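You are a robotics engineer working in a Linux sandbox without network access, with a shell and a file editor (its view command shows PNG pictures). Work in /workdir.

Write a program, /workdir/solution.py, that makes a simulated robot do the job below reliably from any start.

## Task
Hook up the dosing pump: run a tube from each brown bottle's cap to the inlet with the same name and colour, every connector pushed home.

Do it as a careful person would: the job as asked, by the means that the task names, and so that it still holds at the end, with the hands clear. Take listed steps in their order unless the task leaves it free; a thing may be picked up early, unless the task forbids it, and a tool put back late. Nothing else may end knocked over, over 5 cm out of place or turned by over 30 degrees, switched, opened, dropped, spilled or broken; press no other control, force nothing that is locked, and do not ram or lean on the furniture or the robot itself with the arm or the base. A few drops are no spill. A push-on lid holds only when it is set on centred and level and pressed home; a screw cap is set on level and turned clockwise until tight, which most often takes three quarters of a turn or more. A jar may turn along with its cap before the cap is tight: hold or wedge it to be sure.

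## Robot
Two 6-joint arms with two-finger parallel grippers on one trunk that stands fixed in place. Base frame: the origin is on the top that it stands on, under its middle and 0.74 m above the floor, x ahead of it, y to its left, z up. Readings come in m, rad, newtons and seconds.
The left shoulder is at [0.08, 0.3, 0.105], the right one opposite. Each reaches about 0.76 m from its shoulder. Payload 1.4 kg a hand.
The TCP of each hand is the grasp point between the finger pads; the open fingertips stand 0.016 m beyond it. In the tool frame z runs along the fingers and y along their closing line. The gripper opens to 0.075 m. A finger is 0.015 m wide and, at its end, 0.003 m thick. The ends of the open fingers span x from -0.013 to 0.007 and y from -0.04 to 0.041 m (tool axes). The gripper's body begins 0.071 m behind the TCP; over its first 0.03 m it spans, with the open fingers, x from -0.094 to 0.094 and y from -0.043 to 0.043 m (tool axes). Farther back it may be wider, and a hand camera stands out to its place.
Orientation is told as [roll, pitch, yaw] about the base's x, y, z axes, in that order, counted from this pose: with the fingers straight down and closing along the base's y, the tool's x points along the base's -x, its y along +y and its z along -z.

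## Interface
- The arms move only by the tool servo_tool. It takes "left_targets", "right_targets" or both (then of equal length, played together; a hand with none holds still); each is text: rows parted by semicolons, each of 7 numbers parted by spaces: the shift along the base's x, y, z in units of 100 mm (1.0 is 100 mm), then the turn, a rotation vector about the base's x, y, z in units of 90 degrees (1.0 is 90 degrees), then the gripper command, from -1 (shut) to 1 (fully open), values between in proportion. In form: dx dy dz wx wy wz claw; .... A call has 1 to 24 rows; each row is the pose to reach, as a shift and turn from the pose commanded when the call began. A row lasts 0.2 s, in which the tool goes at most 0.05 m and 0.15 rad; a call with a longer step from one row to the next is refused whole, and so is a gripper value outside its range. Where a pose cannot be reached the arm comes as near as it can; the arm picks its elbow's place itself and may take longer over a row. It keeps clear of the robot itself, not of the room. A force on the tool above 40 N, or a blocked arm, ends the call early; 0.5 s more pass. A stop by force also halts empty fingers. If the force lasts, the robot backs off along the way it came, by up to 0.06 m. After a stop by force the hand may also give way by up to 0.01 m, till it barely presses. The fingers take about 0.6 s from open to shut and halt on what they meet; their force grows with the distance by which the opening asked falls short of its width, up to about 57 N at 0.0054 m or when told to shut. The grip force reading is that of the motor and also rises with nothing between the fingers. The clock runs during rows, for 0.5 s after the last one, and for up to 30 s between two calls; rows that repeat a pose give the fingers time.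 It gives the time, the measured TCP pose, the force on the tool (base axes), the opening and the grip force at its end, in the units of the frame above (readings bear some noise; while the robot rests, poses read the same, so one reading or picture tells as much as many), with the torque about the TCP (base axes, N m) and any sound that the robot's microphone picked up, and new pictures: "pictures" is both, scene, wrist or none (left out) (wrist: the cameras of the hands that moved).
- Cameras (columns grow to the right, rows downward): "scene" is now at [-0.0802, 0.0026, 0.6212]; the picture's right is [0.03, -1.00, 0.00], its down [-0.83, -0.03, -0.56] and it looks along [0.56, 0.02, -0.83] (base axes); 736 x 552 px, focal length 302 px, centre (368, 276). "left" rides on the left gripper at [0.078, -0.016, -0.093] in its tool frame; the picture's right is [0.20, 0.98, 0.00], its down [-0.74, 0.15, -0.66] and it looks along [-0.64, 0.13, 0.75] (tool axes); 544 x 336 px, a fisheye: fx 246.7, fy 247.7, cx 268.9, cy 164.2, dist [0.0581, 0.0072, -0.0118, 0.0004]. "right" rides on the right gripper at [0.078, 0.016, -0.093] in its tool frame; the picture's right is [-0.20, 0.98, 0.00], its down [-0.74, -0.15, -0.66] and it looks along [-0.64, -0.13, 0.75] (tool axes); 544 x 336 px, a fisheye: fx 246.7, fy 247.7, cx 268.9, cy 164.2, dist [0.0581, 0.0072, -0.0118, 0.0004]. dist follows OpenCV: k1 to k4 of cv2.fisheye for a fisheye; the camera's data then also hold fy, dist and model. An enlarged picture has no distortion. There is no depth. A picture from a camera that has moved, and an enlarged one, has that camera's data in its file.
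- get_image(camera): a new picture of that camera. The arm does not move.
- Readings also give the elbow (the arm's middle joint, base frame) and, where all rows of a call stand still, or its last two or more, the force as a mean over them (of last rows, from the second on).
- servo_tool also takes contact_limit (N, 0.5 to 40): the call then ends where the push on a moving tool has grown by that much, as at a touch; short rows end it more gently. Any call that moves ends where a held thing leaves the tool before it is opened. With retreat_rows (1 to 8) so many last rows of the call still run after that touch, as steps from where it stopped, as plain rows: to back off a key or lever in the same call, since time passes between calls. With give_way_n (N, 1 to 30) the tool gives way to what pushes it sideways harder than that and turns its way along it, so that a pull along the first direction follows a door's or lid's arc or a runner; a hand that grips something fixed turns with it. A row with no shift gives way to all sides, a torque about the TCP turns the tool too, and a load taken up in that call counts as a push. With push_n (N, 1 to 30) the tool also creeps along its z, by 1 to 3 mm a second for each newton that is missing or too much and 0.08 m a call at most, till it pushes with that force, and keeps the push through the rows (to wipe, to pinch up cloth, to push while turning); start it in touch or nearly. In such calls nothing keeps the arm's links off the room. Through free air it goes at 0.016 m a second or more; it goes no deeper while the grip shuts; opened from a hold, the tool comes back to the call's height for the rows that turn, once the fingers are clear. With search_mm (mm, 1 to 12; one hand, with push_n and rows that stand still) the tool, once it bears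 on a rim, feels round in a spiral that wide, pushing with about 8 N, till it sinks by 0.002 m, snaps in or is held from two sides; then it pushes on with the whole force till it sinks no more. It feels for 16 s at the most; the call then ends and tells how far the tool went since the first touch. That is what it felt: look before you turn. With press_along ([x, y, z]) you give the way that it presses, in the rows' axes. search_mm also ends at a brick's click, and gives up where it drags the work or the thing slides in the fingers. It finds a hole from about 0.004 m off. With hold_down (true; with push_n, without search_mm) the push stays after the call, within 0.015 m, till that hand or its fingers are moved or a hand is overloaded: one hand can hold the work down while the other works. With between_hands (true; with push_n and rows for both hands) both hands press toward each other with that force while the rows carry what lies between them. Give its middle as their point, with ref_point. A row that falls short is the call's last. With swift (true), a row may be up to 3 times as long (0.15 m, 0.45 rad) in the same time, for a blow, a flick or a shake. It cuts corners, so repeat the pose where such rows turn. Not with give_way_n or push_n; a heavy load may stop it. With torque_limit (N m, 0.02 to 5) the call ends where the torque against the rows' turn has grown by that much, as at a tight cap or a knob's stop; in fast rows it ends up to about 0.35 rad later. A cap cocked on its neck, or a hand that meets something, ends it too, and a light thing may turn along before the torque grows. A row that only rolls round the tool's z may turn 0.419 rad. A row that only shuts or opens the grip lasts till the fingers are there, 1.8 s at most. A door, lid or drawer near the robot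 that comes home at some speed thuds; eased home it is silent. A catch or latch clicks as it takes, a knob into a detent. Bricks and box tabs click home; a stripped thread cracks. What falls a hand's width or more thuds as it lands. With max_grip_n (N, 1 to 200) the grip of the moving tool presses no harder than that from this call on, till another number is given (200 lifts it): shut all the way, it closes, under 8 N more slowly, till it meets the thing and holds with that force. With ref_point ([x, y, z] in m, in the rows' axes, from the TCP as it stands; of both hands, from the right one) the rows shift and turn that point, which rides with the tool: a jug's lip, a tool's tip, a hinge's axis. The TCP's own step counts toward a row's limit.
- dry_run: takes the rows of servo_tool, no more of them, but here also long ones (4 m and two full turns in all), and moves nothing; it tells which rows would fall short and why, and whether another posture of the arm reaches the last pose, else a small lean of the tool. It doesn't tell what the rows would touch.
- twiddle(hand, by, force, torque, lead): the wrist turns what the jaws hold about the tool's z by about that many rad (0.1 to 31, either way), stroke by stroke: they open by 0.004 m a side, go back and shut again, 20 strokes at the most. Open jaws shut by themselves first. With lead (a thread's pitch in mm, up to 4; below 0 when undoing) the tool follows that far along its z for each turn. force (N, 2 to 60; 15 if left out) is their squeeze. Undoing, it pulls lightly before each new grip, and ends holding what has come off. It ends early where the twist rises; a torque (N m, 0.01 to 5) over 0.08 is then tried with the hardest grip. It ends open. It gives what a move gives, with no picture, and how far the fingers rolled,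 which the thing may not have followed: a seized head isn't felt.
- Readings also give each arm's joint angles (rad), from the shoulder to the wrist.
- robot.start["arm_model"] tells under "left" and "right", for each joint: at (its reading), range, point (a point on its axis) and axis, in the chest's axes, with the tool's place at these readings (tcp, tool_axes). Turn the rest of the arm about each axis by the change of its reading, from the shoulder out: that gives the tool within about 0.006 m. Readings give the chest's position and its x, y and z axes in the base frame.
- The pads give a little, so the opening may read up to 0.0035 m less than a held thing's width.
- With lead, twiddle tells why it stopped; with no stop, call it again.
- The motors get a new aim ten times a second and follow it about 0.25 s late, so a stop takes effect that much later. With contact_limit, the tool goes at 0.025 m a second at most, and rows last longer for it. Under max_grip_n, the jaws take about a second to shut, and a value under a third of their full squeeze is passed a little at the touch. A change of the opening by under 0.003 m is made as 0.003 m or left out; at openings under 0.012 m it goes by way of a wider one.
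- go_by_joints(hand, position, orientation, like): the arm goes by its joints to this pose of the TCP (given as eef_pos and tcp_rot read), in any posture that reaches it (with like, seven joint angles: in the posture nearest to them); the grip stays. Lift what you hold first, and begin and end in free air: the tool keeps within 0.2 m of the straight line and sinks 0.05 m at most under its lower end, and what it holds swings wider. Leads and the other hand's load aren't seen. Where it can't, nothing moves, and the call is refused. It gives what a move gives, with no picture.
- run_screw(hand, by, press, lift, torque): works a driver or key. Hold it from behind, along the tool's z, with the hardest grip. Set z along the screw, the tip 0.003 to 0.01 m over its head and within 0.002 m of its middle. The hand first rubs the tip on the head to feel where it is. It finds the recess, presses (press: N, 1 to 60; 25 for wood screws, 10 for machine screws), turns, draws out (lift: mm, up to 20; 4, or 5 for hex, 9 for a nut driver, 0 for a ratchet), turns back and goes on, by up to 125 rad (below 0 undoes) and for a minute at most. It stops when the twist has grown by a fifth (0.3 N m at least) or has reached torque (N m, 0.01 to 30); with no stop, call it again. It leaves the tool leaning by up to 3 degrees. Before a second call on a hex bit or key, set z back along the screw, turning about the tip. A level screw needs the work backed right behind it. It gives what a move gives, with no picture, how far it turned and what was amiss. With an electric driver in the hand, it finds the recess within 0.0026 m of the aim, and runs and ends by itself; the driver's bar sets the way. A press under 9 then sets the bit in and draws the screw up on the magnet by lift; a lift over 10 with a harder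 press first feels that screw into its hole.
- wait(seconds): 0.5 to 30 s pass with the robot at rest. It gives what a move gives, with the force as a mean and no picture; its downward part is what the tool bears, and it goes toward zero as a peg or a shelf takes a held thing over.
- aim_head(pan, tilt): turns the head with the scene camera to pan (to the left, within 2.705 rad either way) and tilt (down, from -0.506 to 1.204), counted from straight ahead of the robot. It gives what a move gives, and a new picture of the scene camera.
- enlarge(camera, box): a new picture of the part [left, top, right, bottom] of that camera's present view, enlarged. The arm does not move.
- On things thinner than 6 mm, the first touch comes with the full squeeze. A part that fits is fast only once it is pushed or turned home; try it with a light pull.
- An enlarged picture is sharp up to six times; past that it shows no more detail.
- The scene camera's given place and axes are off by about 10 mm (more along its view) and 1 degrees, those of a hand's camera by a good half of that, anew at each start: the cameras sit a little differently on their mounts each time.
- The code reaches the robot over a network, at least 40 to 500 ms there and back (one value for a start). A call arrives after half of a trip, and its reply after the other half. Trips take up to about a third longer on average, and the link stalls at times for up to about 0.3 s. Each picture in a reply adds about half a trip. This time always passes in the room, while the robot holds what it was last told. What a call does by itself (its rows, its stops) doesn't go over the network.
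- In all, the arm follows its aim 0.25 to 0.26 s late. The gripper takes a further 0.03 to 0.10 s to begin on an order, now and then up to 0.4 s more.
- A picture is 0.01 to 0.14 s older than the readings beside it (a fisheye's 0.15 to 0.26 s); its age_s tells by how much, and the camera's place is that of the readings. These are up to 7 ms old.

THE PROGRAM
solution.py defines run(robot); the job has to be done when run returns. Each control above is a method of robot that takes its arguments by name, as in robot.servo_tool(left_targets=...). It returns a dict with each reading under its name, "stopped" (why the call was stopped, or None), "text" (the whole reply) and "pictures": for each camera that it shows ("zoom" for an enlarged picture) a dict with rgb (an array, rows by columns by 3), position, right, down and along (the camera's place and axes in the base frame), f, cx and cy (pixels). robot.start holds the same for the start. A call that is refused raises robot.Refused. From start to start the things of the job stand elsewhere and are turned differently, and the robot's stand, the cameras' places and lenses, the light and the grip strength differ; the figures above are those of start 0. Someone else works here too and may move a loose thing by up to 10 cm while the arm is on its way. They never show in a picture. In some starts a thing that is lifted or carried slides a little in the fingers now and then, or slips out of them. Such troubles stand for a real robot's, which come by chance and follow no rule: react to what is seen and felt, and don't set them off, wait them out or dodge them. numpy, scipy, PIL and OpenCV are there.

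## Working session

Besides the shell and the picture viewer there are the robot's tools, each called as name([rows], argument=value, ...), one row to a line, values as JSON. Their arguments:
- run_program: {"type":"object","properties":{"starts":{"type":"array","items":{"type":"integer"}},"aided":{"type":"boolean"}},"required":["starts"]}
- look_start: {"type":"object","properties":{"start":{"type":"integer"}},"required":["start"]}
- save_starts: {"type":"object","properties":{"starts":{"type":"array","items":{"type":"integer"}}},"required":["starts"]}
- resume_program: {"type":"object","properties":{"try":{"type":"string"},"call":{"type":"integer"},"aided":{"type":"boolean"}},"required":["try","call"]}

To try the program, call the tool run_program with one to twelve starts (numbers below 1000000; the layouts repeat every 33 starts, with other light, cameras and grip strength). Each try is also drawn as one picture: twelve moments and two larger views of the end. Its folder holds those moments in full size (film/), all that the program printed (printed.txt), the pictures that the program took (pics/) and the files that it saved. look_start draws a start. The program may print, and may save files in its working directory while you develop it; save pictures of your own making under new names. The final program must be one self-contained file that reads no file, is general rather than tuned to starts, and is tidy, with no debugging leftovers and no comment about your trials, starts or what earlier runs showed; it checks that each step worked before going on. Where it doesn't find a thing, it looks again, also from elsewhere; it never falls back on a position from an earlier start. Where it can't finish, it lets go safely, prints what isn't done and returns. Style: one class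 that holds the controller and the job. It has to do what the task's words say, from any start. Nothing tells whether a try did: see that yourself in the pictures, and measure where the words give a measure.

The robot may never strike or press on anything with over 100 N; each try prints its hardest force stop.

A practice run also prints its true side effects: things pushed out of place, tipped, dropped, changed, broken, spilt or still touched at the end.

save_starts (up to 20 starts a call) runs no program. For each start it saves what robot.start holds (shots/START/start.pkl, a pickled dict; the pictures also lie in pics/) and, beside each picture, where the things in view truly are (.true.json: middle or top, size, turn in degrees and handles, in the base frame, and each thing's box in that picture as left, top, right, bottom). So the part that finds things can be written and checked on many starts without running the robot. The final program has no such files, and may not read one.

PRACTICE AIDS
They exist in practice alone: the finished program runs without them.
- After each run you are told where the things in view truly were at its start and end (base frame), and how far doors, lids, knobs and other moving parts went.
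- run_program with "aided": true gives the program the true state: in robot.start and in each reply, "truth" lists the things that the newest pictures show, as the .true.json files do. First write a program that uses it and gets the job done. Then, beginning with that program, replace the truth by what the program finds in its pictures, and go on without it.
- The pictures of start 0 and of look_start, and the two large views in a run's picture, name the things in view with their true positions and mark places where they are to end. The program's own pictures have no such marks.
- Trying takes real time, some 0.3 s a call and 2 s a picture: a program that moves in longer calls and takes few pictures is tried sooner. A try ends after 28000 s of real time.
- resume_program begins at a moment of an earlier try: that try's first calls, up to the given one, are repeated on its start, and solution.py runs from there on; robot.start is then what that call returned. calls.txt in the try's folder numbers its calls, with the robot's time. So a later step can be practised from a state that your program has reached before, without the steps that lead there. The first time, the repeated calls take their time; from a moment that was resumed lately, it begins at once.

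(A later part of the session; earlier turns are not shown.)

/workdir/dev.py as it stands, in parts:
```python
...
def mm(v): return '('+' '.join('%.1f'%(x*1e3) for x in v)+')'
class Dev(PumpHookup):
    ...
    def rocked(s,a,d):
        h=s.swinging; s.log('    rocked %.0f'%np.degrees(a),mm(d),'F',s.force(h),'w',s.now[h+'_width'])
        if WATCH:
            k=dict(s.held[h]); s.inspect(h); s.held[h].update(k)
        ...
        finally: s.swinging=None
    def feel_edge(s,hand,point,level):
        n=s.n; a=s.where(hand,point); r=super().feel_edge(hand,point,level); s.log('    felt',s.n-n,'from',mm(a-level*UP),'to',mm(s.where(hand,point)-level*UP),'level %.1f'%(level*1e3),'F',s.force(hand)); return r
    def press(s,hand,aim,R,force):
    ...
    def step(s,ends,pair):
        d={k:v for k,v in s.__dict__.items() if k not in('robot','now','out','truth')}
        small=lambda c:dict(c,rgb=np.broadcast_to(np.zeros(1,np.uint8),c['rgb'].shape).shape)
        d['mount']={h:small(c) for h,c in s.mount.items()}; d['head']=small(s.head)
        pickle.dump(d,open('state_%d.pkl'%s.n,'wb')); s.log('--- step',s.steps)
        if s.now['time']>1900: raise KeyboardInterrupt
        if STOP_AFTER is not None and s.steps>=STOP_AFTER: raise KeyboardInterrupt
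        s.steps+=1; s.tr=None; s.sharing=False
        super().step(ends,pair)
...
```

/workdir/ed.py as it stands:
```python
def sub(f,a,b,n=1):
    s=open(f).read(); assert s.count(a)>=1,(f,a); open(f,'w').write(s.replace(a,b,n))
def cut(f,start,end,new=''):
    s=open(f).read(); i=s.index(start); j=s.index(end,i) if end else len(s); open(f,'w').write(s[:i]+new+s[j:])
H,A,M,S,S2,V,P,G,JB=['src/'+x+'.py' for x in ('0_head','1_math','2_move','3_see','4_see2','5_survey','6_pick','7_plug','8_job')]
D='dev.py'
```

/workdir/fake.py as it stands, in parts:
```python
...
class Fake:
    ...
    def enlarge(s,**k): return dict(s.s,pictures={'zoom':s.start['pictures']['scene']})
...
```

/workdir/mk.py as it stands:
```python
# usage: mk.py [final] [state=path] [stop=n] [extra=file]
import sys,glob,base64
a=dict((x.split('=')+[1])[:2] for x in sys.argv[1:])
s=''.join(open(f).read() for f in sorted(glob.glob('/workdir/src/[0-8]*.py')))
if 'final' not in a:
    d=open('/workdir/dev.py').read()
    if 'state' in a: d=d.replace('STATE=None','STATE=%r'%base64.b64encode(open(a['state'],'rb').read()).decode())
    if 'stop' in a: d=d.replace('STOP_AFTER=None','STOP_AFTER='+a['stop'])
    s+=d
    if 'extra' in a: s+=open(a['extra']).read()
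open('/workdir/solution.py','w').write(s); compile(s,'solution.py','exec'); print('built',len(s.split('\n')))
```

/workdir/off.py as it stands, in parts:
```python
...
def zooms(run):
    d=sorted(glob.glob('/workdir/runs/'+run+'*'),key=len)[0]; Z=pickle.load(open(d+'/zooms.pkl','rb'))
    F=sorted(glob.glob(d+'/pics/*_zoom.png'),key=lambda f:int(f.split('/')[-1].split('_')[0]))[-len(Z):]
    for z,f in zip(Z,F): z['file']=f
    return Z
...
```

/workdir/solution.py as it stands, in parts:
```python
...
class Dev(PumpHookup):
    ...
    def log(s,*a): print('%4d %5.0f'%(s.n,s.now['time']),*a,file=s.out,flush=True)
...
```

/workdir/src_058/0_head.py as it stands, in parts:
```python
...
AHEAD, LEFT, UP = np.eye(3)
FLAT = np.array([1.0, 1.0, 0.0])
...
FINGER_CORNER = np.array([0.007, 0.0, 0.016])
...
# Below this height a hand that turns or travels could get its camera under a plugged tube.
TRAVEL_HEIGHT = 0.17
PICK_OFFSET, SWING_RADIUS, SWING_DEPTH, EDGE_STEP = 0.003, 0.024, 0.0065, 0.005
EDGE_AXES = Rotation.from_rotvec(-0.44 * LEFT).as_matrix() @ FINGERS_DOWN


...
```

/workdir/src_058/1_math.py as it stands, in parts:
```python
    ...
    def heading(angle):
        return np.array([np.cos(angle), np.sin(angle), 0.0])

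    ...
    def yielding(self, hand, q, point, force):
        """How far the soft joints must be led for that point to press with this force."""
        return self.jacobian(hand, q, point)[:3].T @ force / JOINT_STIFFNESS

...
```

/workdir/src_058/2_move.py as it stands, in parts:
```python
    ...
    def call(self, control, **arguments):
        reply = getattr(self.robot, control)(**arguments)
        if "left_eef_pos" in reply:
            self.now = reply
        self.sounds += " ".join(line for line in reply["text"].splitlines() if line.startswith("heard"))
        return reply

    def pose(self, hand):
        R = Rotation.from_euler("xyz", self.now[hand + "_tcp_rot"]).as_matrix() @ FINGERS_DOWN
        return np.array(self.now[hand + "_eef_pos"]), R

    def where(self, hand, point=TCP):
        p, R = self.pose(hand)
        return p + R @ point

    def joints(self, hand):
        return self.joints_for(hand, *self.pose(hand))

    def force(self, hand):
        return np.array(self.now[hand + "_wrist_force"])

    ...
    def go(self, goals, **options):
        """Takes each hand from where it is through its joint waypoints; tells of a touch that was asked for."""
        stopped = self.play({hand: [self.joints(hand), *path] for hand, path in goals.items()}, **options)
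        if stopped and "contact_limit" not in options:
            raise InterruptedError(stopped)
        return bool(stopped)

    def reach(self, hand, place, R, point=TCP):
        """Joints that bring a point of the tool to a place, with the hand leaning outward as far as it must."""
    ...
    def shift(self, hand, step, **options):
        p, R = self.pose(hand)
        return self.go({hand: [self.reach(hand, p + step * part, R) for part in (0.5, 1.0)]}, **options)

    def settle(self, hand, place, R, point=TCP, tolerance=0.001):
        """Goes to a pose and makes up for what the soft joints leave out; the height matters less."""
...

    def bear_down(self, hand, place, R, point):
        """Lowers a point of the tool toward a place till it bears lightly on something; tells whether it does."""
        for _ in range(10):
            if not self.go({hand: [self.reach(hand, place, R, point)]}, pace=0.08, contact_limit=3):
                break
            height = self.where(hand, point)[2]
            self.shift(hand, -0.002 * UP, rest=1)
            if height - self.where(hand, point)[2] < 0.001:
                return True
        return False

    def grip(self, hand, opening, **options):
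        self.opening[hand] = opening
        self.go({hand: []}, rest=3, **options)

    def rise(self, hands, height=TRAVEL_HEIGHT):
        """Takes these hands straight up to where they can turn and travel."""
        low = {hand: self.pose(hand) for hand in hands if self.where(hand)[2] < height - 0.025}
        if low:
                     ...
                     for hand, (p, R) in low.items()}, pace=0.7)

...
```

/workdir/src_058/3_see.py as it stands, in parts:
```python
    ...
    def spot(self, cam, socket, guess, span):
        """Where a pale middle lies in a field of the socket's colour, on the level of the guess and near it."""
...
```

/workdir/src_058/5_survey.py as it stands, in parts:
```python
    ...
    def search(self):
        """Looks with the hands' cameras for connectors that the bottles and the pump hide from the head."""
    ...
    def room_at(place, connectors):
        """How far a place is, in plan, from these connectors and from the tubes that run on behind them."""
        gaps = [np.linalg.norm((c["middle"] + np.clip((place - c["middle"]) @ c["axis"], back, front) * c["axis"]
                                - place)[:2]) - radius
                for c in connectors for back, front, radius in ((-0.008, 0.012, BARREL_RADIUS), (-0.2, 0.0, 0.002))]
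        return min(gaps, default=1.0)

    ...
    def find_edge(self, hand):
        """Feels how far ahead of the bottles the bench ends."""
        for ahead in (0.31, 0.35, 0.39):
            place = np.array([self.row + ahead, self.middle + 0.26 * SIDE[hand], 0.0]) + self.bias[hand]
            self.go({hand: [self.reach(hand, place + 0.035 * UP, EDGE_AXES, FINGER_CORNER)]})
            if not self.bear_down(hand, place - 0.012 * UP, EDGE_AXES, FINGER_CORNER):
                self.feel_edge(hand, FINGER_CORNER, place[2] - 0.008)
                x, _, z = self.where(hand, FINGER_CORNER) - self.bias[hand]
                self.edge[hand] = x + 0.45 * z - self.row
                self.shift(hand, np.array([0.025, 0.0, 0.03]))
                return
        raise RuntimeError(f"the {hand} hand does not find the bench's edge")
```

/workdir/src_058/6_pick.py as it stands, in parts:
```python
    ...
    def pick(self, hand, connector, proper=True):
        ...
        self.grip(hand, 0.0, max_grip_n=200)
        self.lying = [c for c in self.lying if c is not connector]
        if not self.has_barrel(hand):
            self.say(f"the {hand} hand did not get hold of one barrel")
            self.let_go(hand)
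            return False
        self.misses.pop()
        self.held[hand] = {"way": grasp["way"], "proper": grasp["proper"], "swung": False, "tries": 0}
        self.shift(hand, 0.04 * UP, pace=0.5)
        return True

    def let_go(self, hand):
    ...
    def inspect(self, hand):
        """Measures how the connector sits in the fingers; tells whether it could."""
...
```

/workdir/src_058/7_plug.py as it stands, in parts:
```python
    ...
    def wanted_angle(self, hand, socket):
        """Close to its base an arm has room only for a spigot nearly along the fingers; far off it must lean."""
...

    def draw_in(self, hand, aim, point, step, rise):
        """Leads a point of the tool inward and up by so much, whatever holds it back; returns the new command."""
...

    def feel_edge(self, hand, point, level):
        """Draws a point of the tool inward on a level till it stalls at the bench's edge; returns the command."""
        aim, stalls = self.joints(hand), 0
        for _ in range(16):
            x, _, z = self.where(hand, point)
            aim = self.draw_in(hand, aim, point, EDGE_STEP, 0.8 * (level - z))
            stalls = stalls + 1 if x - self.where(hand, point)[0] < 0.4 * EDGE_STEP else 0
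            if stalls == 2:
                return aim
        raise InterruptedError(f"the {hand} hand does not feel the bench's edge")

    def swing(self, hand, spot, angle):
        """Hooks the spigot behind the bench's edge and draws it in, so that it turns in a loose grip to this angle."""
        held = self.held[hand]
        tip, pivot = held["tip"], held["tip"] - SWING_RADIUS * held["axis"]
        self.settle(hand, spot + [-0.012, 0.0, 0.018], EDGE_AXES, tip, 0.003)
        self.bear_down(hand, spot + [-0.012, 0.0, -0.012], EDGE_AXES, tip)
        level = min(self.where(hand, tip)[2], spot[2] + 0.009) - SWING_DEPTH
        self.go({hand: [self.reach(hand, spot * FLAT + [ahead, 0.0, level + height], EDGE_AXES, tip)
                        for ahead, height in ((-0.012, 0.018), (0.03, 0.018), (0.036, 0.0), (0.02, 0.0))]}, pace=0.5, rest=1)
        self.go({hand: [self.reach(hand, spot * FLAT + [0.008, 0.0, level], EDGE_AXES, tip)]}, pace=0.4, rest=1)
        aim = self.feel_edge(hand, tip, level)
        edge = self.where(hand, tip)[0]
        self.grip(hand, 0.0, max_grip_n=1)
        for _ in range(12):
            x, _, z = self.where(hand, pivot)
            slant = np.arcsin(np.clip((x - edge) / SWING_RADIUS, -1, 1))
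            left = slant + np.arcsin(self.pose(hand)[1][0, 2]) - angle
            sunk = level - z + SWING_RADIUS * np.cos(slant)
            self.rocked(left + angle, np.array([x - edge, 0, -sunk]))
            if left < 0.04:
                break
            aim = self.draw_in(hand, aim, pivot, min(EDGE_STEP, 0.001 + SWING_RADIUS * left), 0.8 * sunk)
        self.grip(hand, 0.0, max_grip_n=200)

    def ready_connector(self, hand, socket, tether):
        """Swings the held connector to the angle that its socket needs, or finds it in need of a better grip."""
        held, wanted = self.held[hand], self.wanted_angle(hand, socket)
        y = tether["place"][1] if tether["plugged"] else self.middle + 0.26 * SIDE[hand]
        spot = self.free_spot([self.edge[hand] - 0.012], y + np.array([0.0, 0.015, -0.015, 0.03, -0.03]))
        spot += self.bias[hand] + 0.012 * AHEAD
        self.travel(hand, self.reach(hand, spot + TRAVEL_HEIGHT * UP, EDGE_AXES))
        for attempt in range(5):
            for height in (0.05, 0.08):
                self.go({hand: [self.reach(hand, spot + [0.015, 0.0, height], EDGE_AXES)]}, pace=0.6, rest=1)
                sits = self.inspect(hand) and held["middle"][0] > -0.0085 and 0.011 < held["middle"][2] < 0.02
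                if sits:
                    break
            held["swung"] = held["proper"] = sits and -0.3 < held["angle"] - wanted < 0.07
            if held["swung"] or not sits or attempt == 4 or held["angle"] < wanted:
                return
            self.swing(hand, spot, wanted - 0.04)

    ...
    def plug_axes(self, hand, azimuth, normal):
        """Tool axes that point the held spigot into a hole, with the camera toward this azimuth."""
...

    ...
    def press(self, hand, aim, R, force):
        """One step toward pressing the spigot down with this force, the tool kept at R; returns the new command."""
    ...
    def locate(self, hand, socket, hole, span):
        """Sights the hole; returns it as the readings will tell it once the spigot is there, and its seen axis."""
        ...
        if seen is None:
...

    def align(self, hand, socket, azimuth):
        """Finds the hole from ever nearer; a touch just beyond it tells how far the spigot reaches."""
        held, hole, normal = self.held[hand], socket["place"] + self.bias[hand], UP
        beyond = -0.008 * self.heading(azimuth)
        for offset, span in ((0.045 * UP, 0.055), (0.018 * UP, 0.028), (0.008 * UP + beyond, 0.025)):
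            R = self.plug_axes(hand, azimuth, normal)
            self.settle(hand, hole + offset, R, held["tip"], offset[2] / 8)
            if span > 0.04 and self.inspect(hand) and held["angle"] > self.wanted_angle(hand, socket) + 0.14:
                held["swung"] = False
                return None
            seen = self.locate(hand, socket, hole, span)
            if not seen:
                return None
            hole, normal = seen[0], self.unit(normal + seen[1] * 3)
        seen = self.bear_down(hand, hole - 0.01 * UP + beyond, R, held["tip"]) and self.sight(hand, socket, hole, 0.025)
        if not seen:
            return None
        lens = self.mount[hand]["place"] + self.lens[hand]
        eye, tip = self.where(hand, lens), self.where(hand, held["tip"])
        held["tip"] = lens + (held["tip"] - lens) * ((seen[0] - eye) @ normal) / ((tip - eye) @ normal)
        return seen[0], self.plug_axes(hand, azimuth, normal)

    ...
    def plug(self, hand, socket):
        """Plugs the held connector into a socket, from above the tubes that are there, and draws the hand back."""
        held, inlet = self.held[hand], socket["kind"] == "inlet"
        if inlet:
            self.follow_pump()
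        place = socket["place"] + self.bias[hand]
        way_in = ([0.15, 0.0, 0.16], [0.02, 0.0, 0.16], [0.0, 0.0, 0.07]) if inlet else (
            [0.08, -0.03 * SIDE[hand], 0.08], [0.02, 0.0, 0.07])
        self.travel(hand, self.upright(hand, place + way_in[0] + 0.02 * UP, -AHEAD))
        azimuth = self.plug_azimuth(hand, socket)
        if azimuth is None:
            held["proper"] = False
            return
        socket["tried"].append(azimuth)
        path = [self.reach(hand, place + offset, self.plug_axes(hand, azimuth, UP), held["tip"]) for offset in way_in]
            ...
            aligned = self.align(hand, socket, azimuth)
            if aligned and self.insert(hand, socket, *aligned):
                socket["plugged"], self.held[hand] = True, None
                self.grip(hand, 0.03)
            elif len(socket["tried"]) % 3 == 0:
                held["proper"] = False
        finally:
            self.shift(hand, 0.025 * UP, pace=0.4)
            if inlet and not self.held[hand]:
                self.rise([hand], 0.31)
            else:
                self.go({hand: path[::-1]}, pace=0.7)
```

View /workdir/v/a.png

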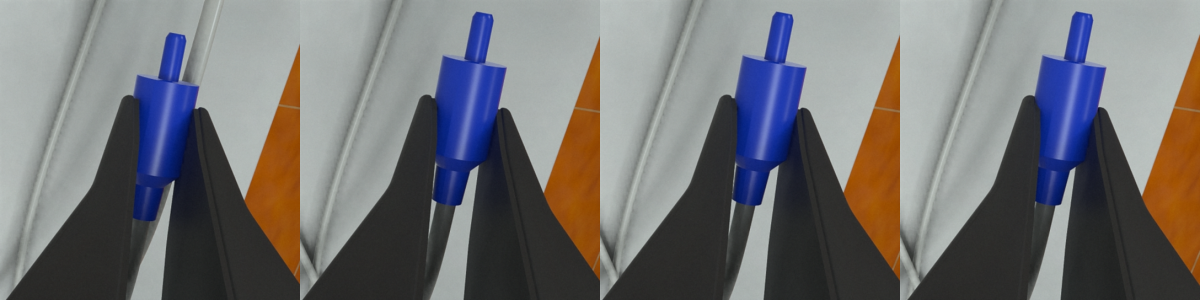

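```bash
cd /workdir; awk '$1>=712 && $1<=736' runs/058_start52/log.txt | cut -c1-170 | grep -E "press|heard|hole|insert"; echo; awk '$1>=815 && $1<=925' runs/058_start41/log.txt | cut -c1-190 | grep -E "inspect|press 1[58]|heard|hole|insert|aligned|bear"; python3 - <<'E'
import re,glob
out=[]
for f in sorted(glob.glob('/workdir/runs/058*/log.txt')):
    L=open(f).read().splitlines()
    for i,l in enumerate(L):
        if 'heard' in l and 'snap' in l:
            m=re.search(r'press (\d+) tip \((\S+) (\S+) (\S+)\) F \[(.*?)\]',L[i+1])
            if m: out.append('%s:%s/%s'%(m[1],m[4],m[5].split()[2].split('.')[0]))
print(' '.join(out))
E
```

```text
 713  1075   aligned; tip moved (0.4 0.1 -0.6) tip-hole (5.8 2.8 0.1) q [ 1.29  0.58  1.08  1.22 -0.32  1.07] true (217.0 128.0 95.0) yaw -56.0 tilt 2
 720  1082     tip-hole (0.3 0.7 5.8) true (211.0 126.0 101.0) yaw -57.0 tilt 2
 729  1092     on hole (-0.5 0.4 -0.6) F [0.5 1.  1. ]
 730  1094     press 6 tip (-0.3 -0.0 -2.4) F [ 0.2 -1.8  3.5] rot [ 0.1  0.1 -0.1]
 731  1096     press 11 tip (-1.4 -2.8 -6.6) F [-1.4  0.9  8.3] rot [-1.   0.5  0.3]
 732  1098    TXT heard: snap
 732  1098     press 15 tip (-4.7 -2.2 -12.4) F [ 0.4 -0.3 15.9] rot [-0.8  0.9  0.5]
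 733  1100     press 8 tip (-3.7 -1.6 -10.2) F [-0.3  2.4  9.2] rot [-0.2  0.3  0.3]
 734  1102     press 1 tip (-2.9 1.7 -8.4) F [ 0.6 -1.3  1. ] rot [ 0.8 -0.1 -0.7]
 734  1102   insert True

 821  1503   inspect right True ('(-1.6 0.1 14.9)', 23.8, 0.1, 0.87) w 0.0104
 832  1516     tip-hole (7.8 1.5 10.8) true (175.0 127.0 107.0) yaw -56.0 tilt 2
 834  1521     bear_down True from (-0.1 0.1 20.8) to (0.3 -2.3 10.4) F [ 0.  -0.8 -0.4]
 835  1521   aligned; tip moved (-0.9 -0.2 1.5) tip-hole (9.0 -0.7 -0.5) q [ 1.37  0.57  1.11  1.28 -0.32  1.17] true (175.0 125.0 97.0) yaw -56.0 tilt 2
 841  1528     tip-hole (2.4 -1.0 4.1) true (168.0 125.0 101.0) yaw -56.0 tilt 2
 855  1548     on hole (-0.2 0.9 -3.1) F [0.3 1.7 4.3]
 858  1554     press 15 tip (-3.0 -2.9 -2.9) F [ 0.2  3.3 15.4] rot [-1.   0.4  0.3]
 859  1556     press 18 tip (-3.4 0.0 -3.2) F [-0.4 -0.9 19. ] rot [0.4 0.3 0.1]
 867  1566     tip-hole (-2.1 0.8 4.3) true (163.0 126.0 102.0) yaw -56.0 tilt 2
 872  1574     on hole (-0.3 -0.0 -2.5) F [-0.4  0.5  0. ]
 875  1579     press 15 tip (-3.2 -1.7 -3.4) F [ 0.2 -1.  15.5] rot [-0.3  0.6  0.2]
 876  1581     press 18 tip (-3.1 -3.1 -3.9) F [-0.6  0.3 17.6] rot [-0.6  0.4  0.2]
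 885  1597   insert False
 893  1610   inspect right True ('(-1.9 0.3 14.9)', 26.8, 0.6, 0.76) w 0.0104
 903  1623     tip-hole (5.8 3.8 11.2) true (172.0 129.0 107.0) yaw -37.0 tilt 1
 905  1627     bear_down True from (-1.1 -0.2 21.2) to (-1.6 -0.5 8.8) F [-0.1 -0.2  0.1]
 906  1627   aligned; tip moved (0.9 0.2 -1.5) tip-hole (3.8 3.0 -0.1) q [ 1.39  0.45  1.32  1.04 -0.29  0.83] true (172.0 129.0 95.0) yaw -37.0 tilt 1
 913  1636     tip-hole (-0.7 -0.3 5.8) true (168.0 125.0 101.0) yaw -37.0 tilt 1
 918  1643     on hole (-0.3 -0.6 -0.4) F [-0.2  1.4  0.7]
 921  1649    TXT heard: snap
 921  1649     press 15 tip (-3.8 -0.5 -11.8) F [ 0.4 -1.1 14.1] rot [-0.8  0.7 -0.1]
 923  1653   insert True
15:-9.8/14 15:-9.3/13 15:-10.0/13 18:-9.9/15 15:-9.9/13 15:-8.9/12 15:-10.9/13 18:-10.4/13 15:-11.4/15 15:-8.6/15 15:-9.6/13 15:-8.2/12 15:-10.3/13 18:-8.8/13 15:-10.4/15 15:-8.9/12 15:-9.2/12 15:-8.7/14 15:-9.9/13 18:-8.3/13 18:-8.3/16 15:-9.5/11 15:-8.0/1 15:-8.0/14 15:-10.2/16 18:-10.7/16 15:-10.2/13 18:-10.7/17 15:-11.2/13 18:-9.4/14 15:-11.0/14 21:-10.0/23 15:-10.9/14 15:-8.3/15 15:-10.2/12 18:-9.4/17 15:-9.5/14 15:-8.7/10 15:-12.2/12 15:-10.0/13 15:-10.5/14 15:-12.2/13 18:-9.3/17 18:-7.9/15 18:-9.4/17 15:-8.5/15 18:-11.5/18 18:-9.4/16 15:-9.9/1 15:-8.9/12 18:-9.1/16 15:-11.0/14 15:-9.5/15 15:-8.7/12 15:-9.6/13 15:-10.3/13 15:-10.9/14 18:-9.2/15 15:-9.1/12 15:-8.8/8 15:-11.8/14 18:-7.6/14 15:-8.8/0 15:-11.9/14 15:-9.6/15 18:-8.7/14 15:-8.7/13 18:-10.0/16 15:-11.1/13 15:-9.4/9 15:-10.4/15 15:-9.4/12 15:-10.5/13 18:-9.0/13 15:-9.8/11 18:-9.0/13 18:-11.0/20 18:-9.5/15 15:-10.9/14 18:-10.9/17 15:-10.1/13 15:-8.7/11 15:-9.2/14 15:-9.3/12 15:-12.4/15 15:-9.3/12
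```

```bash
cd /workdir; python3 - <<'E'
import re,glob,collections
out=[];C=collections.Counter()
for f in sorted(glob.glob('/workdir/runs/058*/log.txt')):
    L=open(f).read().splitlines(); b=None
    for i,l in enumerate(L):
        if 'bear_down' in l: b=l; n0=int(L[i-1].split()[0]) if L[i-1].split()[0].isdigit() else 0
        m=re.search(r'aligned; tip moved \((.*?)\).*true \((\S+) (\S+) (\S+)\)',l)
        if m:
            z=float(m[4]); z=z-(95 if z<110 else 122)
            pushes=0; sets=0
            for k in L[i+1:]:
                if 'on hole' in k: pushes+=1
                if 'set_on' in k: sets+=1
                if ' insert ' in k or '--- step' in k: break
            F=re.search(r'F \[(.*?)\]',b)[1].split()[2]
            C[(z,pushes,'True' in k)]+=1
            if z>0 or pushes>1 or sets>1: out.append('%s@%s z%+d F%s calls%d moved(%s) sets%d pushes%d %s'%(f.split('_')[1][5:7],l.split()[0],z,F,int(b.split()[0])-n0,m[1],sets,pushes,'True' in k))
print(sorted(C.items())); print('\n'.join(out))
E
cat > x4.py <<'E'
def _run(s):
    h='right'; s.held[h]=dict(s.held[h],tip=np.array([0.005,0,0.031])); s.opening[h]=0; s.hole=s.where(h)
    def look(tag):
        r=s.call('get_image',camera=h); s.log(tag,s.force(h),[t['centre'] for t in r['truth'] if t['name']=='tube connector' and abs(t['centre'][1]-0.126)<0.02])
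    R=s.pose(h)[1]; q=s.joints(h); aim=q+s.yielding(h,q,s.held[h]['tip'],-s.force(h))
    look('start')
    for F in (20,24,16,8,1,1):
        aim=s.press(h,aim,R,F); look(F)
Dev.run=_run
E
ls runs/058_start52/state_6*; python3 mk.py state=$(ls runs/058_start52/state_6* | tail -1) extra=x4.py
```

```text
[((-9.0, 1, True), 1), ((0.0, 1, True), 82), ((0.0, 2, False), 1), ((0.0, 2, True), 3), ((2.0, 2, False), 1), ((6.0, 2, False), 1)]
33@204 z+0 F0.6 calls2 moved(-0.9 -0.2 1.6) sets4 pushes2 False
39@570 z+0 F2.3 calls2 moved(-2.3 -0.2 3.8) sets2 pushes2 True
39@771 z+0 F0.8 calls2 moved(-1.0 0.2 1.6) sets2 pushes1 True
40@539 z+0 F1.4 calls2 moved(-0.0 0.0 0.1) sets2 pushes2 True
41@835 z+2 F-0.4 calls2 moved(-0.9 -0.2 1.5) sets2 pushes2 False
41@943 z+0 F2.2 calls2 moved(0.2 -0.0 -0.4) sets2 pushes1 True
43@775 z+6 F0.1 calls2 moved(-4.3 -0.3 7.1) sets2 pushes2 False
51@764 z+0 F0.8 calls4 moved(-0.4 -0.1 0.8) sets2 pushes2 True
runs/058_start52/state_60.pkl
runs/058_start52/state_623.pkl
runs/058_start52/state_651.pkl
runs/058_start52/state_673.pkl
runs/058_start52/state_696.pkl
built 1462
```

resume_program(try="058_start52", call=732, aided=true)

```text
start 52: the program ran to its end; ended at 1110 s after 13 calls; force stops 0; side effects: feed tube a is still touched; feed tube b is still touched; feed tube is still touched; picture: runs/060_start52/film.png
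truly, at the start (base frame, m): feed tube middle [0.441, -0.03, 0.003]; tube connector middle [0.463, -0.276, 0.006], turned 5.0 degrees; tube connector middle [0.42, 0.216, 0.006], turned -175.0 degrees; feed tube middle [0.352, -0.061, 0.003]; tube connector middle [0.326, -0.307, 0.006], turned -6.0 degrees; tube connector middle [0.379, 0.184, 0.006], turned 174.0 degrees; feed tube middle [0.392, 0.097, 0.003]; tube connector middle [0.362, -0.148, 0.006], turned -7.0 degrees; tube connector middle [0.421, 0.343, 0.006], turned 173.0 degrees; feed tube middle [0.297, 0.007, 0.003]; tube connector middle [0.287, -0.24, 0.006], turned -2.0 degrees; tube connector middle [0.305, 0.254, 0.006], turned 178.0 degrees; catch bottle middle [0.35, -0.383, 0.046], turned 90.0 degrees; marine feed bottle middle [0.225, 0.295, 0.055], turned 90.0 degrees; catch bottle middle [0.35, -0.467, 0.046], turned 90.0 degrees; violet feed bottle middle [0.225, 0.215, 0.055], turned 90.0 degrees
truly, at the end (base frame, m): feed tube middle [0.278, -0.064, 0.172]; tube connector middle [0.215, 0.076, 0.086], turned -39.0 degrees; feed tube middle [0.306, -0.055, 0.121]; tube connector middle [0.225, -0.115, 0.113], turned -87.0 degrees; tube connector middle [0.223, -0.024, 0.086], turned -49.0 degrees; feed tube middle [0.3, 0.12, 0.116]; tube connector middle [0.219, 0.026, 0.086], turned -87.0 degrees; tube connector middle [0.225, 0.215, 0.113], turned -39.0 degrees; feed tube middle [0.358, 0.195, 0.179]; tube connector middle [0.211, 0.126, 0.086], turned -57.0 degrees; tube connector middle [0.424, 0.359, 0.133], turned -157.0 degrees; dosing pump middle [0.224, 0.052, 0.039], turned 95.0 degrees; violet feed bottle middle [0.225, 0.215, 0.055], turned 90.0 degrees; marine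 feed bottle middle [0.225, 0.295, 0.055], turned 90.0 degrees; black divider middle [0.415, 0.525, 0.03], turned 90.0 degrees; black divider middle [0.445, 0.525, 0.03], turned 90.0 degrees
```

```bash
cd /workdir; cut -c1-200 runs/060_start52/log.txt | grep -v press
```

```text
 697  1098 start [ 0.6  0.6 15.2] [[0.211, 0.126, 0.086]]
 699  1100 20 [-0.1  1.  19.1] [[0.211, 0.126, 0.086]]
 701  1101 24 [-0.3  1.  25.8] [[0.211, 0.126, 0.086]]
 703  1104 16 [ 0.3 -1.5 16.6] [[0.211, 0.126, 0.086]]
 705  1106 8 [ 0.1 -0.2  4.5] [[0.211, 0.126, 0.086]]
 707  1107 1 [ 0.  -1.3  0.7] [[0.211, 0.126, 0.086]]
 709  1109 1 [0.3 2.8 4.5] [[0.211, 0.126, 0.086]]
```

```bash
cd /workdir; python3 - <<'E'
from off import *
for z in zooms('058_start52'):
    if z['n']>730: print(z['n'],z['h'],z['caller'],[(t['centre'],t['tilt']) for t in z['truth'] or [] if t['name']=='tube connector' and (abs(t['centre'][1]-0.126)<0.02 or t['centre'][1]>0.28)])
E
awk '$1>=734' runs/058_start52/log.txt | cut -c1-150 | grep -vE "sight|tip-hole|set_on"; python3 - <<'E'
from off import *
import glob,collections
for d in sorted(glob.glob('runs/058_*')):
    hist=collections.defaultdict(list)
    for z in zooms(d[5:]):
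        for t in z['truth'] or []:
            c=t['centre']
            if t['name']=='tube connector' and z['h']=='scene' and c[0]<0.24 and 0.08<c[2]<0.12:
                k=round(c[1]/0.025); 
                if not hist[k] or hist[k][-1][1]!=c[2]: hist[k].append((z['n'],c[2]))
    print(d[9:],{k:v for k,v in hist.items() if len(v)>1 or v[0][1] not in(0.086,0.113)})
E
```

```text
744 left ['inspect'] [([0.211, 0.126, 0.086], 2), ([0.225, 0.293, 0.162], 2)]
745 left ['sight'] [([0.211, 0.126, 0.086], 2), ([0.225, 0.293, 0.162], 2)]
747 left ['sight'] [([0.211, 0.126, 0.086], 2), ([0.227, 0.295, 0.142], 2)]
750 left ['sight'] [([0.211, 0.126, 0.086], 2), ([0.234, 0.295, 0.13], 3)]
753 left ['sight'] [([0.211, 0.126, 0.086], 2), ([0.235, 0.295, 0.122], 3)]
762 left ['sight'] [([0.211, 0.126, 0.086], 2), ([0.226, 0.295, 0.128], 3)]
776 scene ['follow_pump'] [([0.21, 0.126, 0.088], 1), ([0.237, 0.302, 0.117], 12)]
777 scene ['open_sockets'] [([0.21, 0.126, 0.088], 1), ([0.225, 0.295, 0.114], 4)]
778 scene ['open_sockets'] [([0.21, 0.126, 0.088], 1), ([0.225, 0.295, 0.114], 3)]
 734  1102     press 1 tip (-2.9 1.7 -8.4) F [ 0.6 -1.3  1. ] rot [ 0.8 -0.1 -0.7]
 734  1102   insert True
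 737  1107 --- step 23
 741  1118 plug left cap (226.7 290.8 104.0) az 180
 744  1121   inspect left True ('(2.5 -0.7 17.4)', 14.9, 0.0, 0.8) w 0.0101
 752  1130     bear_down True from (-0.9 0.3 17.1) to (0.4 0.2 9.6) F [ 1.  -0.1  2.2]
 766  1144     on hole (0.1 -0.1 -0.8) F [0.2 0.7 1.3]
 767  1145     press 6 tip (-0.4 0.8 -1.5) F [ 1.1 -1.1  4.4] rot [ 0.2 -0.1  0.2]
 768  1146     press 11 tip (-0.1 -0.2 -3.6) F [-0.7  0.2  8.1] rot [-0.1 -0.1  0.2]
 769  1148    TXT heard: snap
 769  1148     press 15 tip (-1.0 0.1 -9.3) F [-0.7  0.8 12.6] rot [-0.2  1.1  0.3]
 770  1149     press 5 tip (-1.0 0.8 -8.3) F [ 1.3 -2.   4.8] rot [-0.   0.9  0.2]
 771  1151     press 1 tip (0.3 -2.8 -7.9) F [0.6 1.6 1.9] rot [-1.  -0.3  0.1]
 771  1151   insert True
 776  1158   pump (-1.7 -0.4) (0.5 -0.2) []
 778  1158 open [] 0
 778  1158 SAY all tubes are hooked up
start33 {5: [(819, 0.087)]}
start34 {}
start35 {}
start36 {}
start37 {}
start38 {}
start39 {}
start40 {9: [(418, 0.114)]}
start41 {9: [(501, 0.113), (528, 0.114)], 3: [(663, 0.087)]}
start43 {}
start51 {1: [(453, 0.087)], -8: [(657, 0.114)]}
start52 {5: [(776, 0.088)], 12: [(776, 0.117), (777, 0.114)]}
```

```bash
cd /workdir; cat > x4.py <<'E'
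def _run(s):
    h='left'; s.opening[h]=0; socket=s.pairs[3][0]
    def look(tag):
        z=s.robot.enlarge(camera='scene',box=[130,130,400,380])
        s.log(tag,mm(s.where(h)),s.force(h),[(t['centre'],t['tilt']) for t in z['truth'] if t['name']=='tube connector' and t['centre'][1]>0.28])
        cv2.imwrite('w_%04d.jpg'%s.n,np.asarray(z['pictures']['zoom']['rgb'])[...,::-1])
    place=socket['place']+s.bias[h]
    way=([0.08,-0.03,0.08],[0.02,0,0.07])
    path=[s.reach(h,place+o,s.plug_axes(h,np.pi,UP),s.held[h]['tip']) for o in way]
    s.held[h]=None; s.grip(h,0.03); look('open')
    s.shift(h,0.025*UP,pace=0.4); look('up')
    for q in path[::-1]: s.go({h:[q]},pace=0.7); look('back')
    q0=s.joints(h)
    for q in np.linspace(q0,[0.9,-0.1,1.5,1.0,0,0],5)[1:]: s.go({h:[q]}); look('park')
Dev.run=_run
E
python3 mk.py state=runs/058_start52/state_737.pkl extra=x4.py; cat wm.py
```

```text
built 1468
# wm.py run cols n1 n2 ...: montage of watch pictures
import sys,glob
from PIL import Image,ImageDraw
d='runs/'+sys.argv[1]; cols=int(sys.argv[2]); fs=sorted(glob.glob(d+'/w_*.jpg'))
if len(sys.argv)>3:
    want=set()
    for a in sys.argv[3:]:
        p=a.split('-'); want|=set(range(int(p[0]),int(p[-1])+1))
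    fs=[f for f in fs if int(f[-8:-4]) in want]
w=1500//cols; ims=[Image.open(f) for f in fs]; h=int(w*ims[0].size[1]/ims[0].size[0])
M=Image.new('RGB',(w*cols,h*((len(ims)+cols-1)//cols)))
for i,(f,im) in enumerate(zip(fs,ims)):
    im=im.resize((w,h)); ImageDraw.Draw(im).text((3,3),f[-8:-4],fill='yellow'); M.paste(im,(i%cols*w,i//cols*h))
M.save('v/a.png'); print(len(ims))
```

resume_program(try="058_start52", call=771, aided=true)

```text
start 52: the program ran to its end; ended at 1164 s after 16 calls; force stops 0; side effects: none; picture: runs/061_start52/film.png
truly, at the start (base frame, m): feed tube middle [0.441, -0.03, 0.003]; tube connector middle [0.463, -0.276, 0.006], turned 5.0 degrees; tube connector middle [0.42, 0.216, 0.006], turned -175.0 degrees; feed tube middle [0.352, -0.061, 0.003]; tube connector middle [0.326, -0.307, 0.006], turned -6.0 degrees; tube connector middle [0.379, 0.184, 0.006], turned 174.0 degrees; feed tube middle [0.392, 0.097, 0.003]; tube connector middle [0.362, -0.148, 0.006], turned -7.0 degrees; tube connector middle [0.421, 0.343, 0.006], turned 173.0 degrees; feed tube middle [0.297, 0.007, 0.003]; tube connector middle [0.287, -0.24, 0.006], turned -2.0 degrees; tube connector middle [0.305, 0.254, 0.006], turned 178.0 degrees; catch bottle middle [0.35, -0.383, 0.046], turned 90.0 degrees; marine feed bottle middle [0.225, 0.295, 0.055], turned 90.0 degrees; catch bottle middle [0.35, -0.467, 0.046], turned 90.0 degrees; violet feed bottle middle [0.225, 0.215, 0.055], turned 90.0 degrees
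truly, at the end (base frame, m): feed tube middle [0.278, -0.064, 0.172]; tube connector middle [0.225, -0.195, 0.113], turned -97.0 degrees; tube connector middle [0.215, 0.076, 0.086], turned -39.0 degrees; feed tube middle [0.306, -0.055, 0.121]; tube connector middle [0.225, -0.115, 0.113], turned -87.0 degrees; tube connector middle [0.223, -0.024, 0.086], turned -49.0 degrees; feed tube middle [0.3, 0.12, 0.116]; tube connector middle [0.219, 0.026, 0.086], turned -87.0 degrees; tube connector middle [0.225, 0.215, 0.113], turned -39.0 degrees; feed tube middle [0.286, 0.236, 0.184]; tube connector middle [0.211, 0.126, 0.088], turned -58.0 degrees; tube connector middle [0.225, 0.295, 0.114], turned -69.0 degrees; square post middle [0.188, -0.445, 0.091], turned 90.0 degrees; scent card middle [0.325, 0.525, 0.033], turned 90.0 degrees; yellow divider middle [0.355, 0.525, 0.03], turned 90.0 degrees; grooved liner middle [0.21, 0.525, 0.02], turned 90.0 degrees
```

```bash
cd /workdir; cut -c1-200 runs/061_start52/log.txt; python3 wm.py 061_start52 4 0-9999
```

```text
 738  1153 open (223.0 293.6 135.4) [0.2 0.3 0.3] [([0.225, 0.294, 0.113], 2)]
 739  1154 up (224.9 292.7 156.6) [-1.   1.7 -1.6] [([0.225, 0.294, 0.113], 2)]
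 740  1156 back (243.0 291.9 209.3) [-1.3  0.7 -1.1] [([0.225, 0.294, 0.113], 2)]
 741  1157 back (300.3 263.9 220.2) [-0.3  0.7 -0.2] [([0.225, 0.294, 0.113], 2)]
 742  1159 park (327.9 329.4 224.4) [-0.9 -0.6 -0.6] [([0.225, 0.295, 0.113], 4)]
 743  1160 park (338.3 403.7 231.3) [-0.1  0.4 -0.3] [([0.237, 0.302, 0.117], 13)]
 744  1162 park (329.9 499.7 248.3) [ 1.4 -0.6  1.4] [([0.225, 0.295, 0.114], 3)]
 745  1164 park (280.0 578.6 262.1) [-0.6 -1.4 -1.8] [([0.225, 0.295, 0.114], 3)]
8
```

View /workdir/v/a.png

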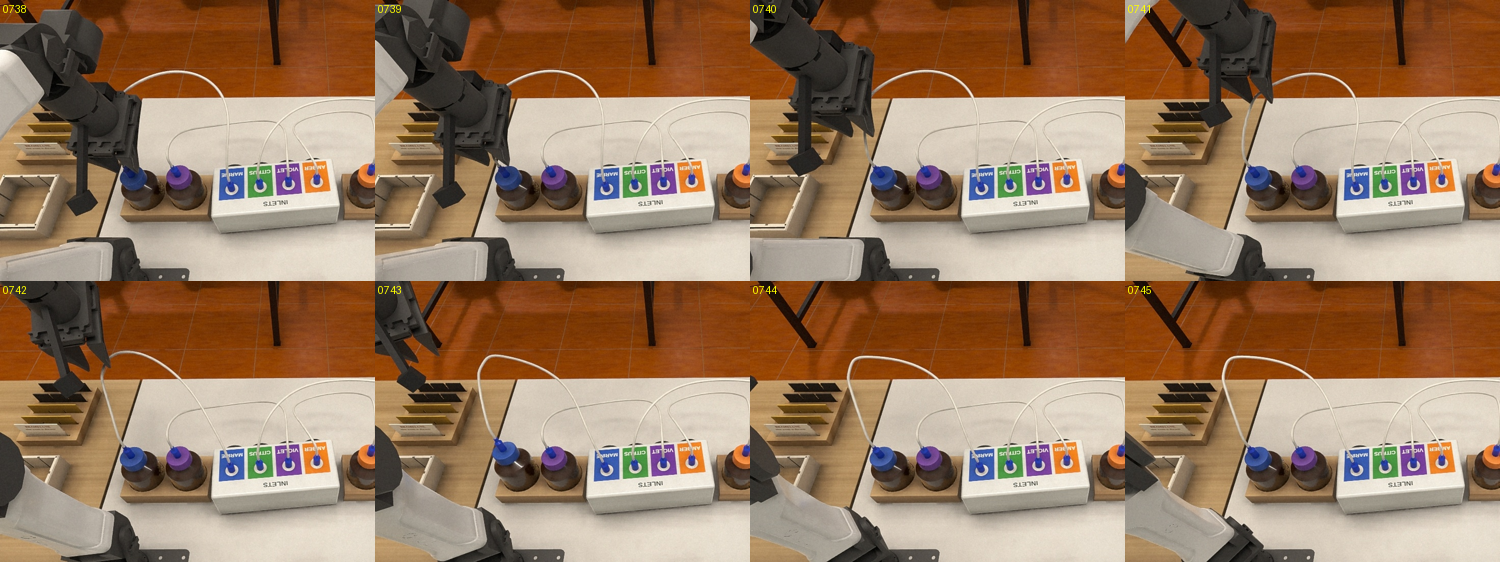

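```bash
cd /workdir; cat > p8.py <<'E'
from ed import *
cut(M,"    def bear_down(","    def grip(",'''    def bear_down(self, hand, place, R, point):
        """Lowers a point of the tool toward a place till it bears lightly on something; tells whether it does."""
        for _ in range(10):
            self.go({hand: [self.reach(hand, place, R, point)]}, pace=0.08, contact_limit=3)
            height = self.where(hand, point)[2]
            self.shift(hand, -0.006 * UP, pace=0.5, rest=1)
            if height - self.where(hand, point)[2] < 0.001 or self.force(hand)[2] > 5.5:
                return True
            if self.where(hand, point)[2] < place[2] + 0.002:
                break
        return False

''')
cut(G,"    def feel_edge(","    def ready_connector(",'''    def feel_edge(self, hand, point, level, steps):
        """Draws a point of the tool inward on a level; returns the command if it stalls at the bench's edge."""
        aim, stalls = self.joints(hand), 0
        for _ in range(steps):
            x, _, z = self.where(hand, point)
            aim = self.draw_in(hand, aim, point, EDGE_STEP, 0.8 * (level - z))
            stalls = stalls + 1 if x - self.where(hand, point)[0] < 0.4 * EDGE_STEP else 0
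            if stalls == 2:
                return aim
        return None

    def hook(self, hand, spot):
        """Feels the bench's top with the spigot and lowers it behind the edge; returns the level that it is on."""
        tip = self.held[hand]["tip"]
        self.settle(hand, spot + [-0.012, 0.0, 0.02], EDGE_AXES, tip, 0.003)
        self.bear_down(hand, spot + [-0.012, 0.0, -0.025], EDGE_AXES, tip)
        level = np.clip(self.where(hand, tip)[2], spot[2] - 0.01, spot[2] + 0.01) - SWING_DEPTH
        self.shift(hand, 0.02 * UP)
        for leg in (((-0.012, 0.018), (0.03, 0.018), (0.036, 0.0), (0.02, 0.0)), ((0.008, 0.0),)):
            self.go({hand: [self.reach(hand, spot * FLAT + [ahead, 0.0, level + height], EDGE_AXES, tip)
                            for ahead, height in leg]}, pace=0.5, rest=1)
        return level

    def swing(self, hand, spot, angle):
        """Draws the spigot against the bench's edge, so that the connector turns in a loose grip to this angle."""
        held, level = self.held[hand], self.hook(hand, spot)
        pivot = held["tip"] - SWING_RADIUS * held["axis"]
        aim = self.feel_edge(hand, held["tip"], level, 7)
        if aim is None:
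            return
        edge = self.where(hand, held["tip"])[0]
        self.grip(hand, 0.0, max_grip_n=LOOSE_GRIP)
        for _ in range(16):
            x, _, z = self.where(hand, pivot)
            slant = np.arcsin(np.clip((x - edge) / SWING_RADIUS, -1, 1))
            left = slant + np.arcsin(self.pose(hand)[1][0, 2]) - angle
            sunk = level - z + SWING_RADIUS * np.cos(slant)
            self.rocked(left + angle, np.array([x - edge, 0, -sunk]))
            if left < 0.04:
                break
            aim = self.draw_in(hand, aim, pivot, np.clip(0.45 * SWING_RADIUS * left, 0.001, EDGE_STEP), 0.8 * sunk)
        self.grip(hand, 0.0, max_grip_n=FULL_GRIP)

''')
sub(H,"EDGE_AXES =","LOOSE_GRIP, FULL_GRIP = 1, 200\nEDGE_AXES =")
sub(V,'''                self.feel_edge(hand, FINGER_CORNER, place[2] - 0.008)
''','''                if self.feel_edge(hand, FINGER_CORNER, place[2] - 0.015, 18) is None:
                    break
''')
sub(V,"(-0.2, 0.0, 0.002)","(-0.26, 0.0, 0.002)")
sub(D,"def feel_edge(s,hand,point,level):","def feel_edge(s,hand,point,level,k):")
sub(D,"super().feel_edge(hand,point,level); s.log('    felt',","super().feel_edge(hand,point,level,k); s.log('    felt' if r is not None else 'SAY not feel',")
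sub(P,'''        self.shift(hand, 0.04 * UP, pace=0.5)
        return True
''','''        self.shift(hand, 0.05 * UP, pace=0.5)
        # A neighbouring tube that has got wedged in beside the barrel drops out of a loose grip.
        for force in (LOOSE_GRIP, FULL_GRIP):
            self.grip(hand, 0.0, max_grip_n=force)
        return True
''')
sub(P,"max_grip_n=200","max_grip_n=FULL_GRIP"); sub(M,"max_grip_n=200","max_grip_n=FULL_GRIP")
cut(G,"        beyond = -0.008","            seen = self.locate(",'''        beyond = -0.008 * self.heading(azimuth)
        for height in (0.08, 0.105, 0.045):
            self.settle(hand, hole + height * UP, self.plug_axes(hand, azimuth, UP), held["tip"], 0.008)
            if self.inspect(hand):
                break
        if held["angle"] > self.wanted_angle(hand, socket) + 0.12:
            held["swung"] = False
            return None
        for offset, span in ((0.045 * UP, 0.055), (0.018 * UP, 0.028), (0.008 * UP + beyond, 0.025)):
            R = self.plug_axes(hand, azimuth, normal)
            self.settle(hand, hole + offset, R, held["tip"], offset[2] / 8)
''')
sub(G,"[0.0, 0.0, 0.07]) if inlet","[0.0, 0.0, 0.08]) if inlet")
sub(G,'''            if inlet and not self.held[hand]:
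                self.rise([hand], 0.31)
            else:
                self.go({hand: path[::-1]}, pace=0.7)
''','''            if self.held[hand] or not inlet:
                self.go({hand: path[::-1]}, pace=0.7)
            if not self.held[hand]:
                self.rise([hand], CLEAR_HEIGHT)
''')
sub(H,"TRAVEL_HEIGHT = 0.17\n","TRAVEL_HEIGHT = 0.17\n# From this height on the fingers are clear of a tube that they have just plugged in.\nCLEAR_HEIGHT = 0.31\n")
sub(D,"s.now['time']>1900","s.now['time']>2600")
E
python3 p8.py; grep -n "def align" -A22 src/7_plug.py; grep -l "pump moved\|not where" runs/0[45]*/log.txt | wc -l;  grep -h "pump moved\|not where" runs/0[45]*/log.txt | cut -c1-140 | head -20
```

```text
130:    def align(self, hand, socket, azimuth):
131-        """Finds the hole from ever nearer; a touch just beyond it tells how far the spigot reaches."""
132-        held, hole, normal = self.held[hand], socket["place"] + self.bias[hand], UP
133-        beyond = -0.008 * self.heading(azimuth)
134-        for height in (0.08, 0.105, 0.045):
135-            self.settle(hand, hole + height * UP, self.plug_axes(hand, azimuth, UP), held["tip"], 0.008)
136-            if self.inspect(hand):
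137-                break
138-        if held["angle"] > self.wanted_angle(hand, socket) + 0.12:
139-            held["swung"] = False
140-            return None
141-        for offset, span in ((0.045 * UP, 0.055), (0.018 * UP, 0.028), (0.008 * UP + beyond, 0.025)):
142-            R = self.plug_axes(hand, azimuth, normal)
143-            self.settle(hand, hole + offset, R, held["tip"], offset[2] / 8)
144-            seen = self.locate(hand, socket, hole, span)
145-            if not seen:
146-                return None
147-            hole, normal = seen[0], self.unit(normal + seen[1] * 3)
148-        seen = self.bear_down(hand, hole - 0.01 * UP + beyond, R, held["tip"]) and self.sight(hand, socket, hole, 0.025)
149-        if not seen:
150-            return None
151-        lens = self.mount[hand]["place"] + self.lens[hand]
152-        eye, tip = self.where(hand, lens), self.where(hand, held["tip"])
4
 579   864 SAY the connector is not where it was seen
 584   874 SAY the connector is not where it was seen
 589   885 SAY the connector is not where it was seen
 758  1122 SAY the connector is not where it was seen
 771  1157 SAY the connector is not where it was seen
1019  1592 SAY the connector is not where it was seen
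1067  1698 SAY the connector is not where it was seen
 547   842 SAY the connector is not where it was seen
 136   245 SAY the connector is not where it was seen
 156   304 SAY the connector is not where it was seen
```

```bash
cd /workdir; python3 mk.py
```

```text
built 1473
```

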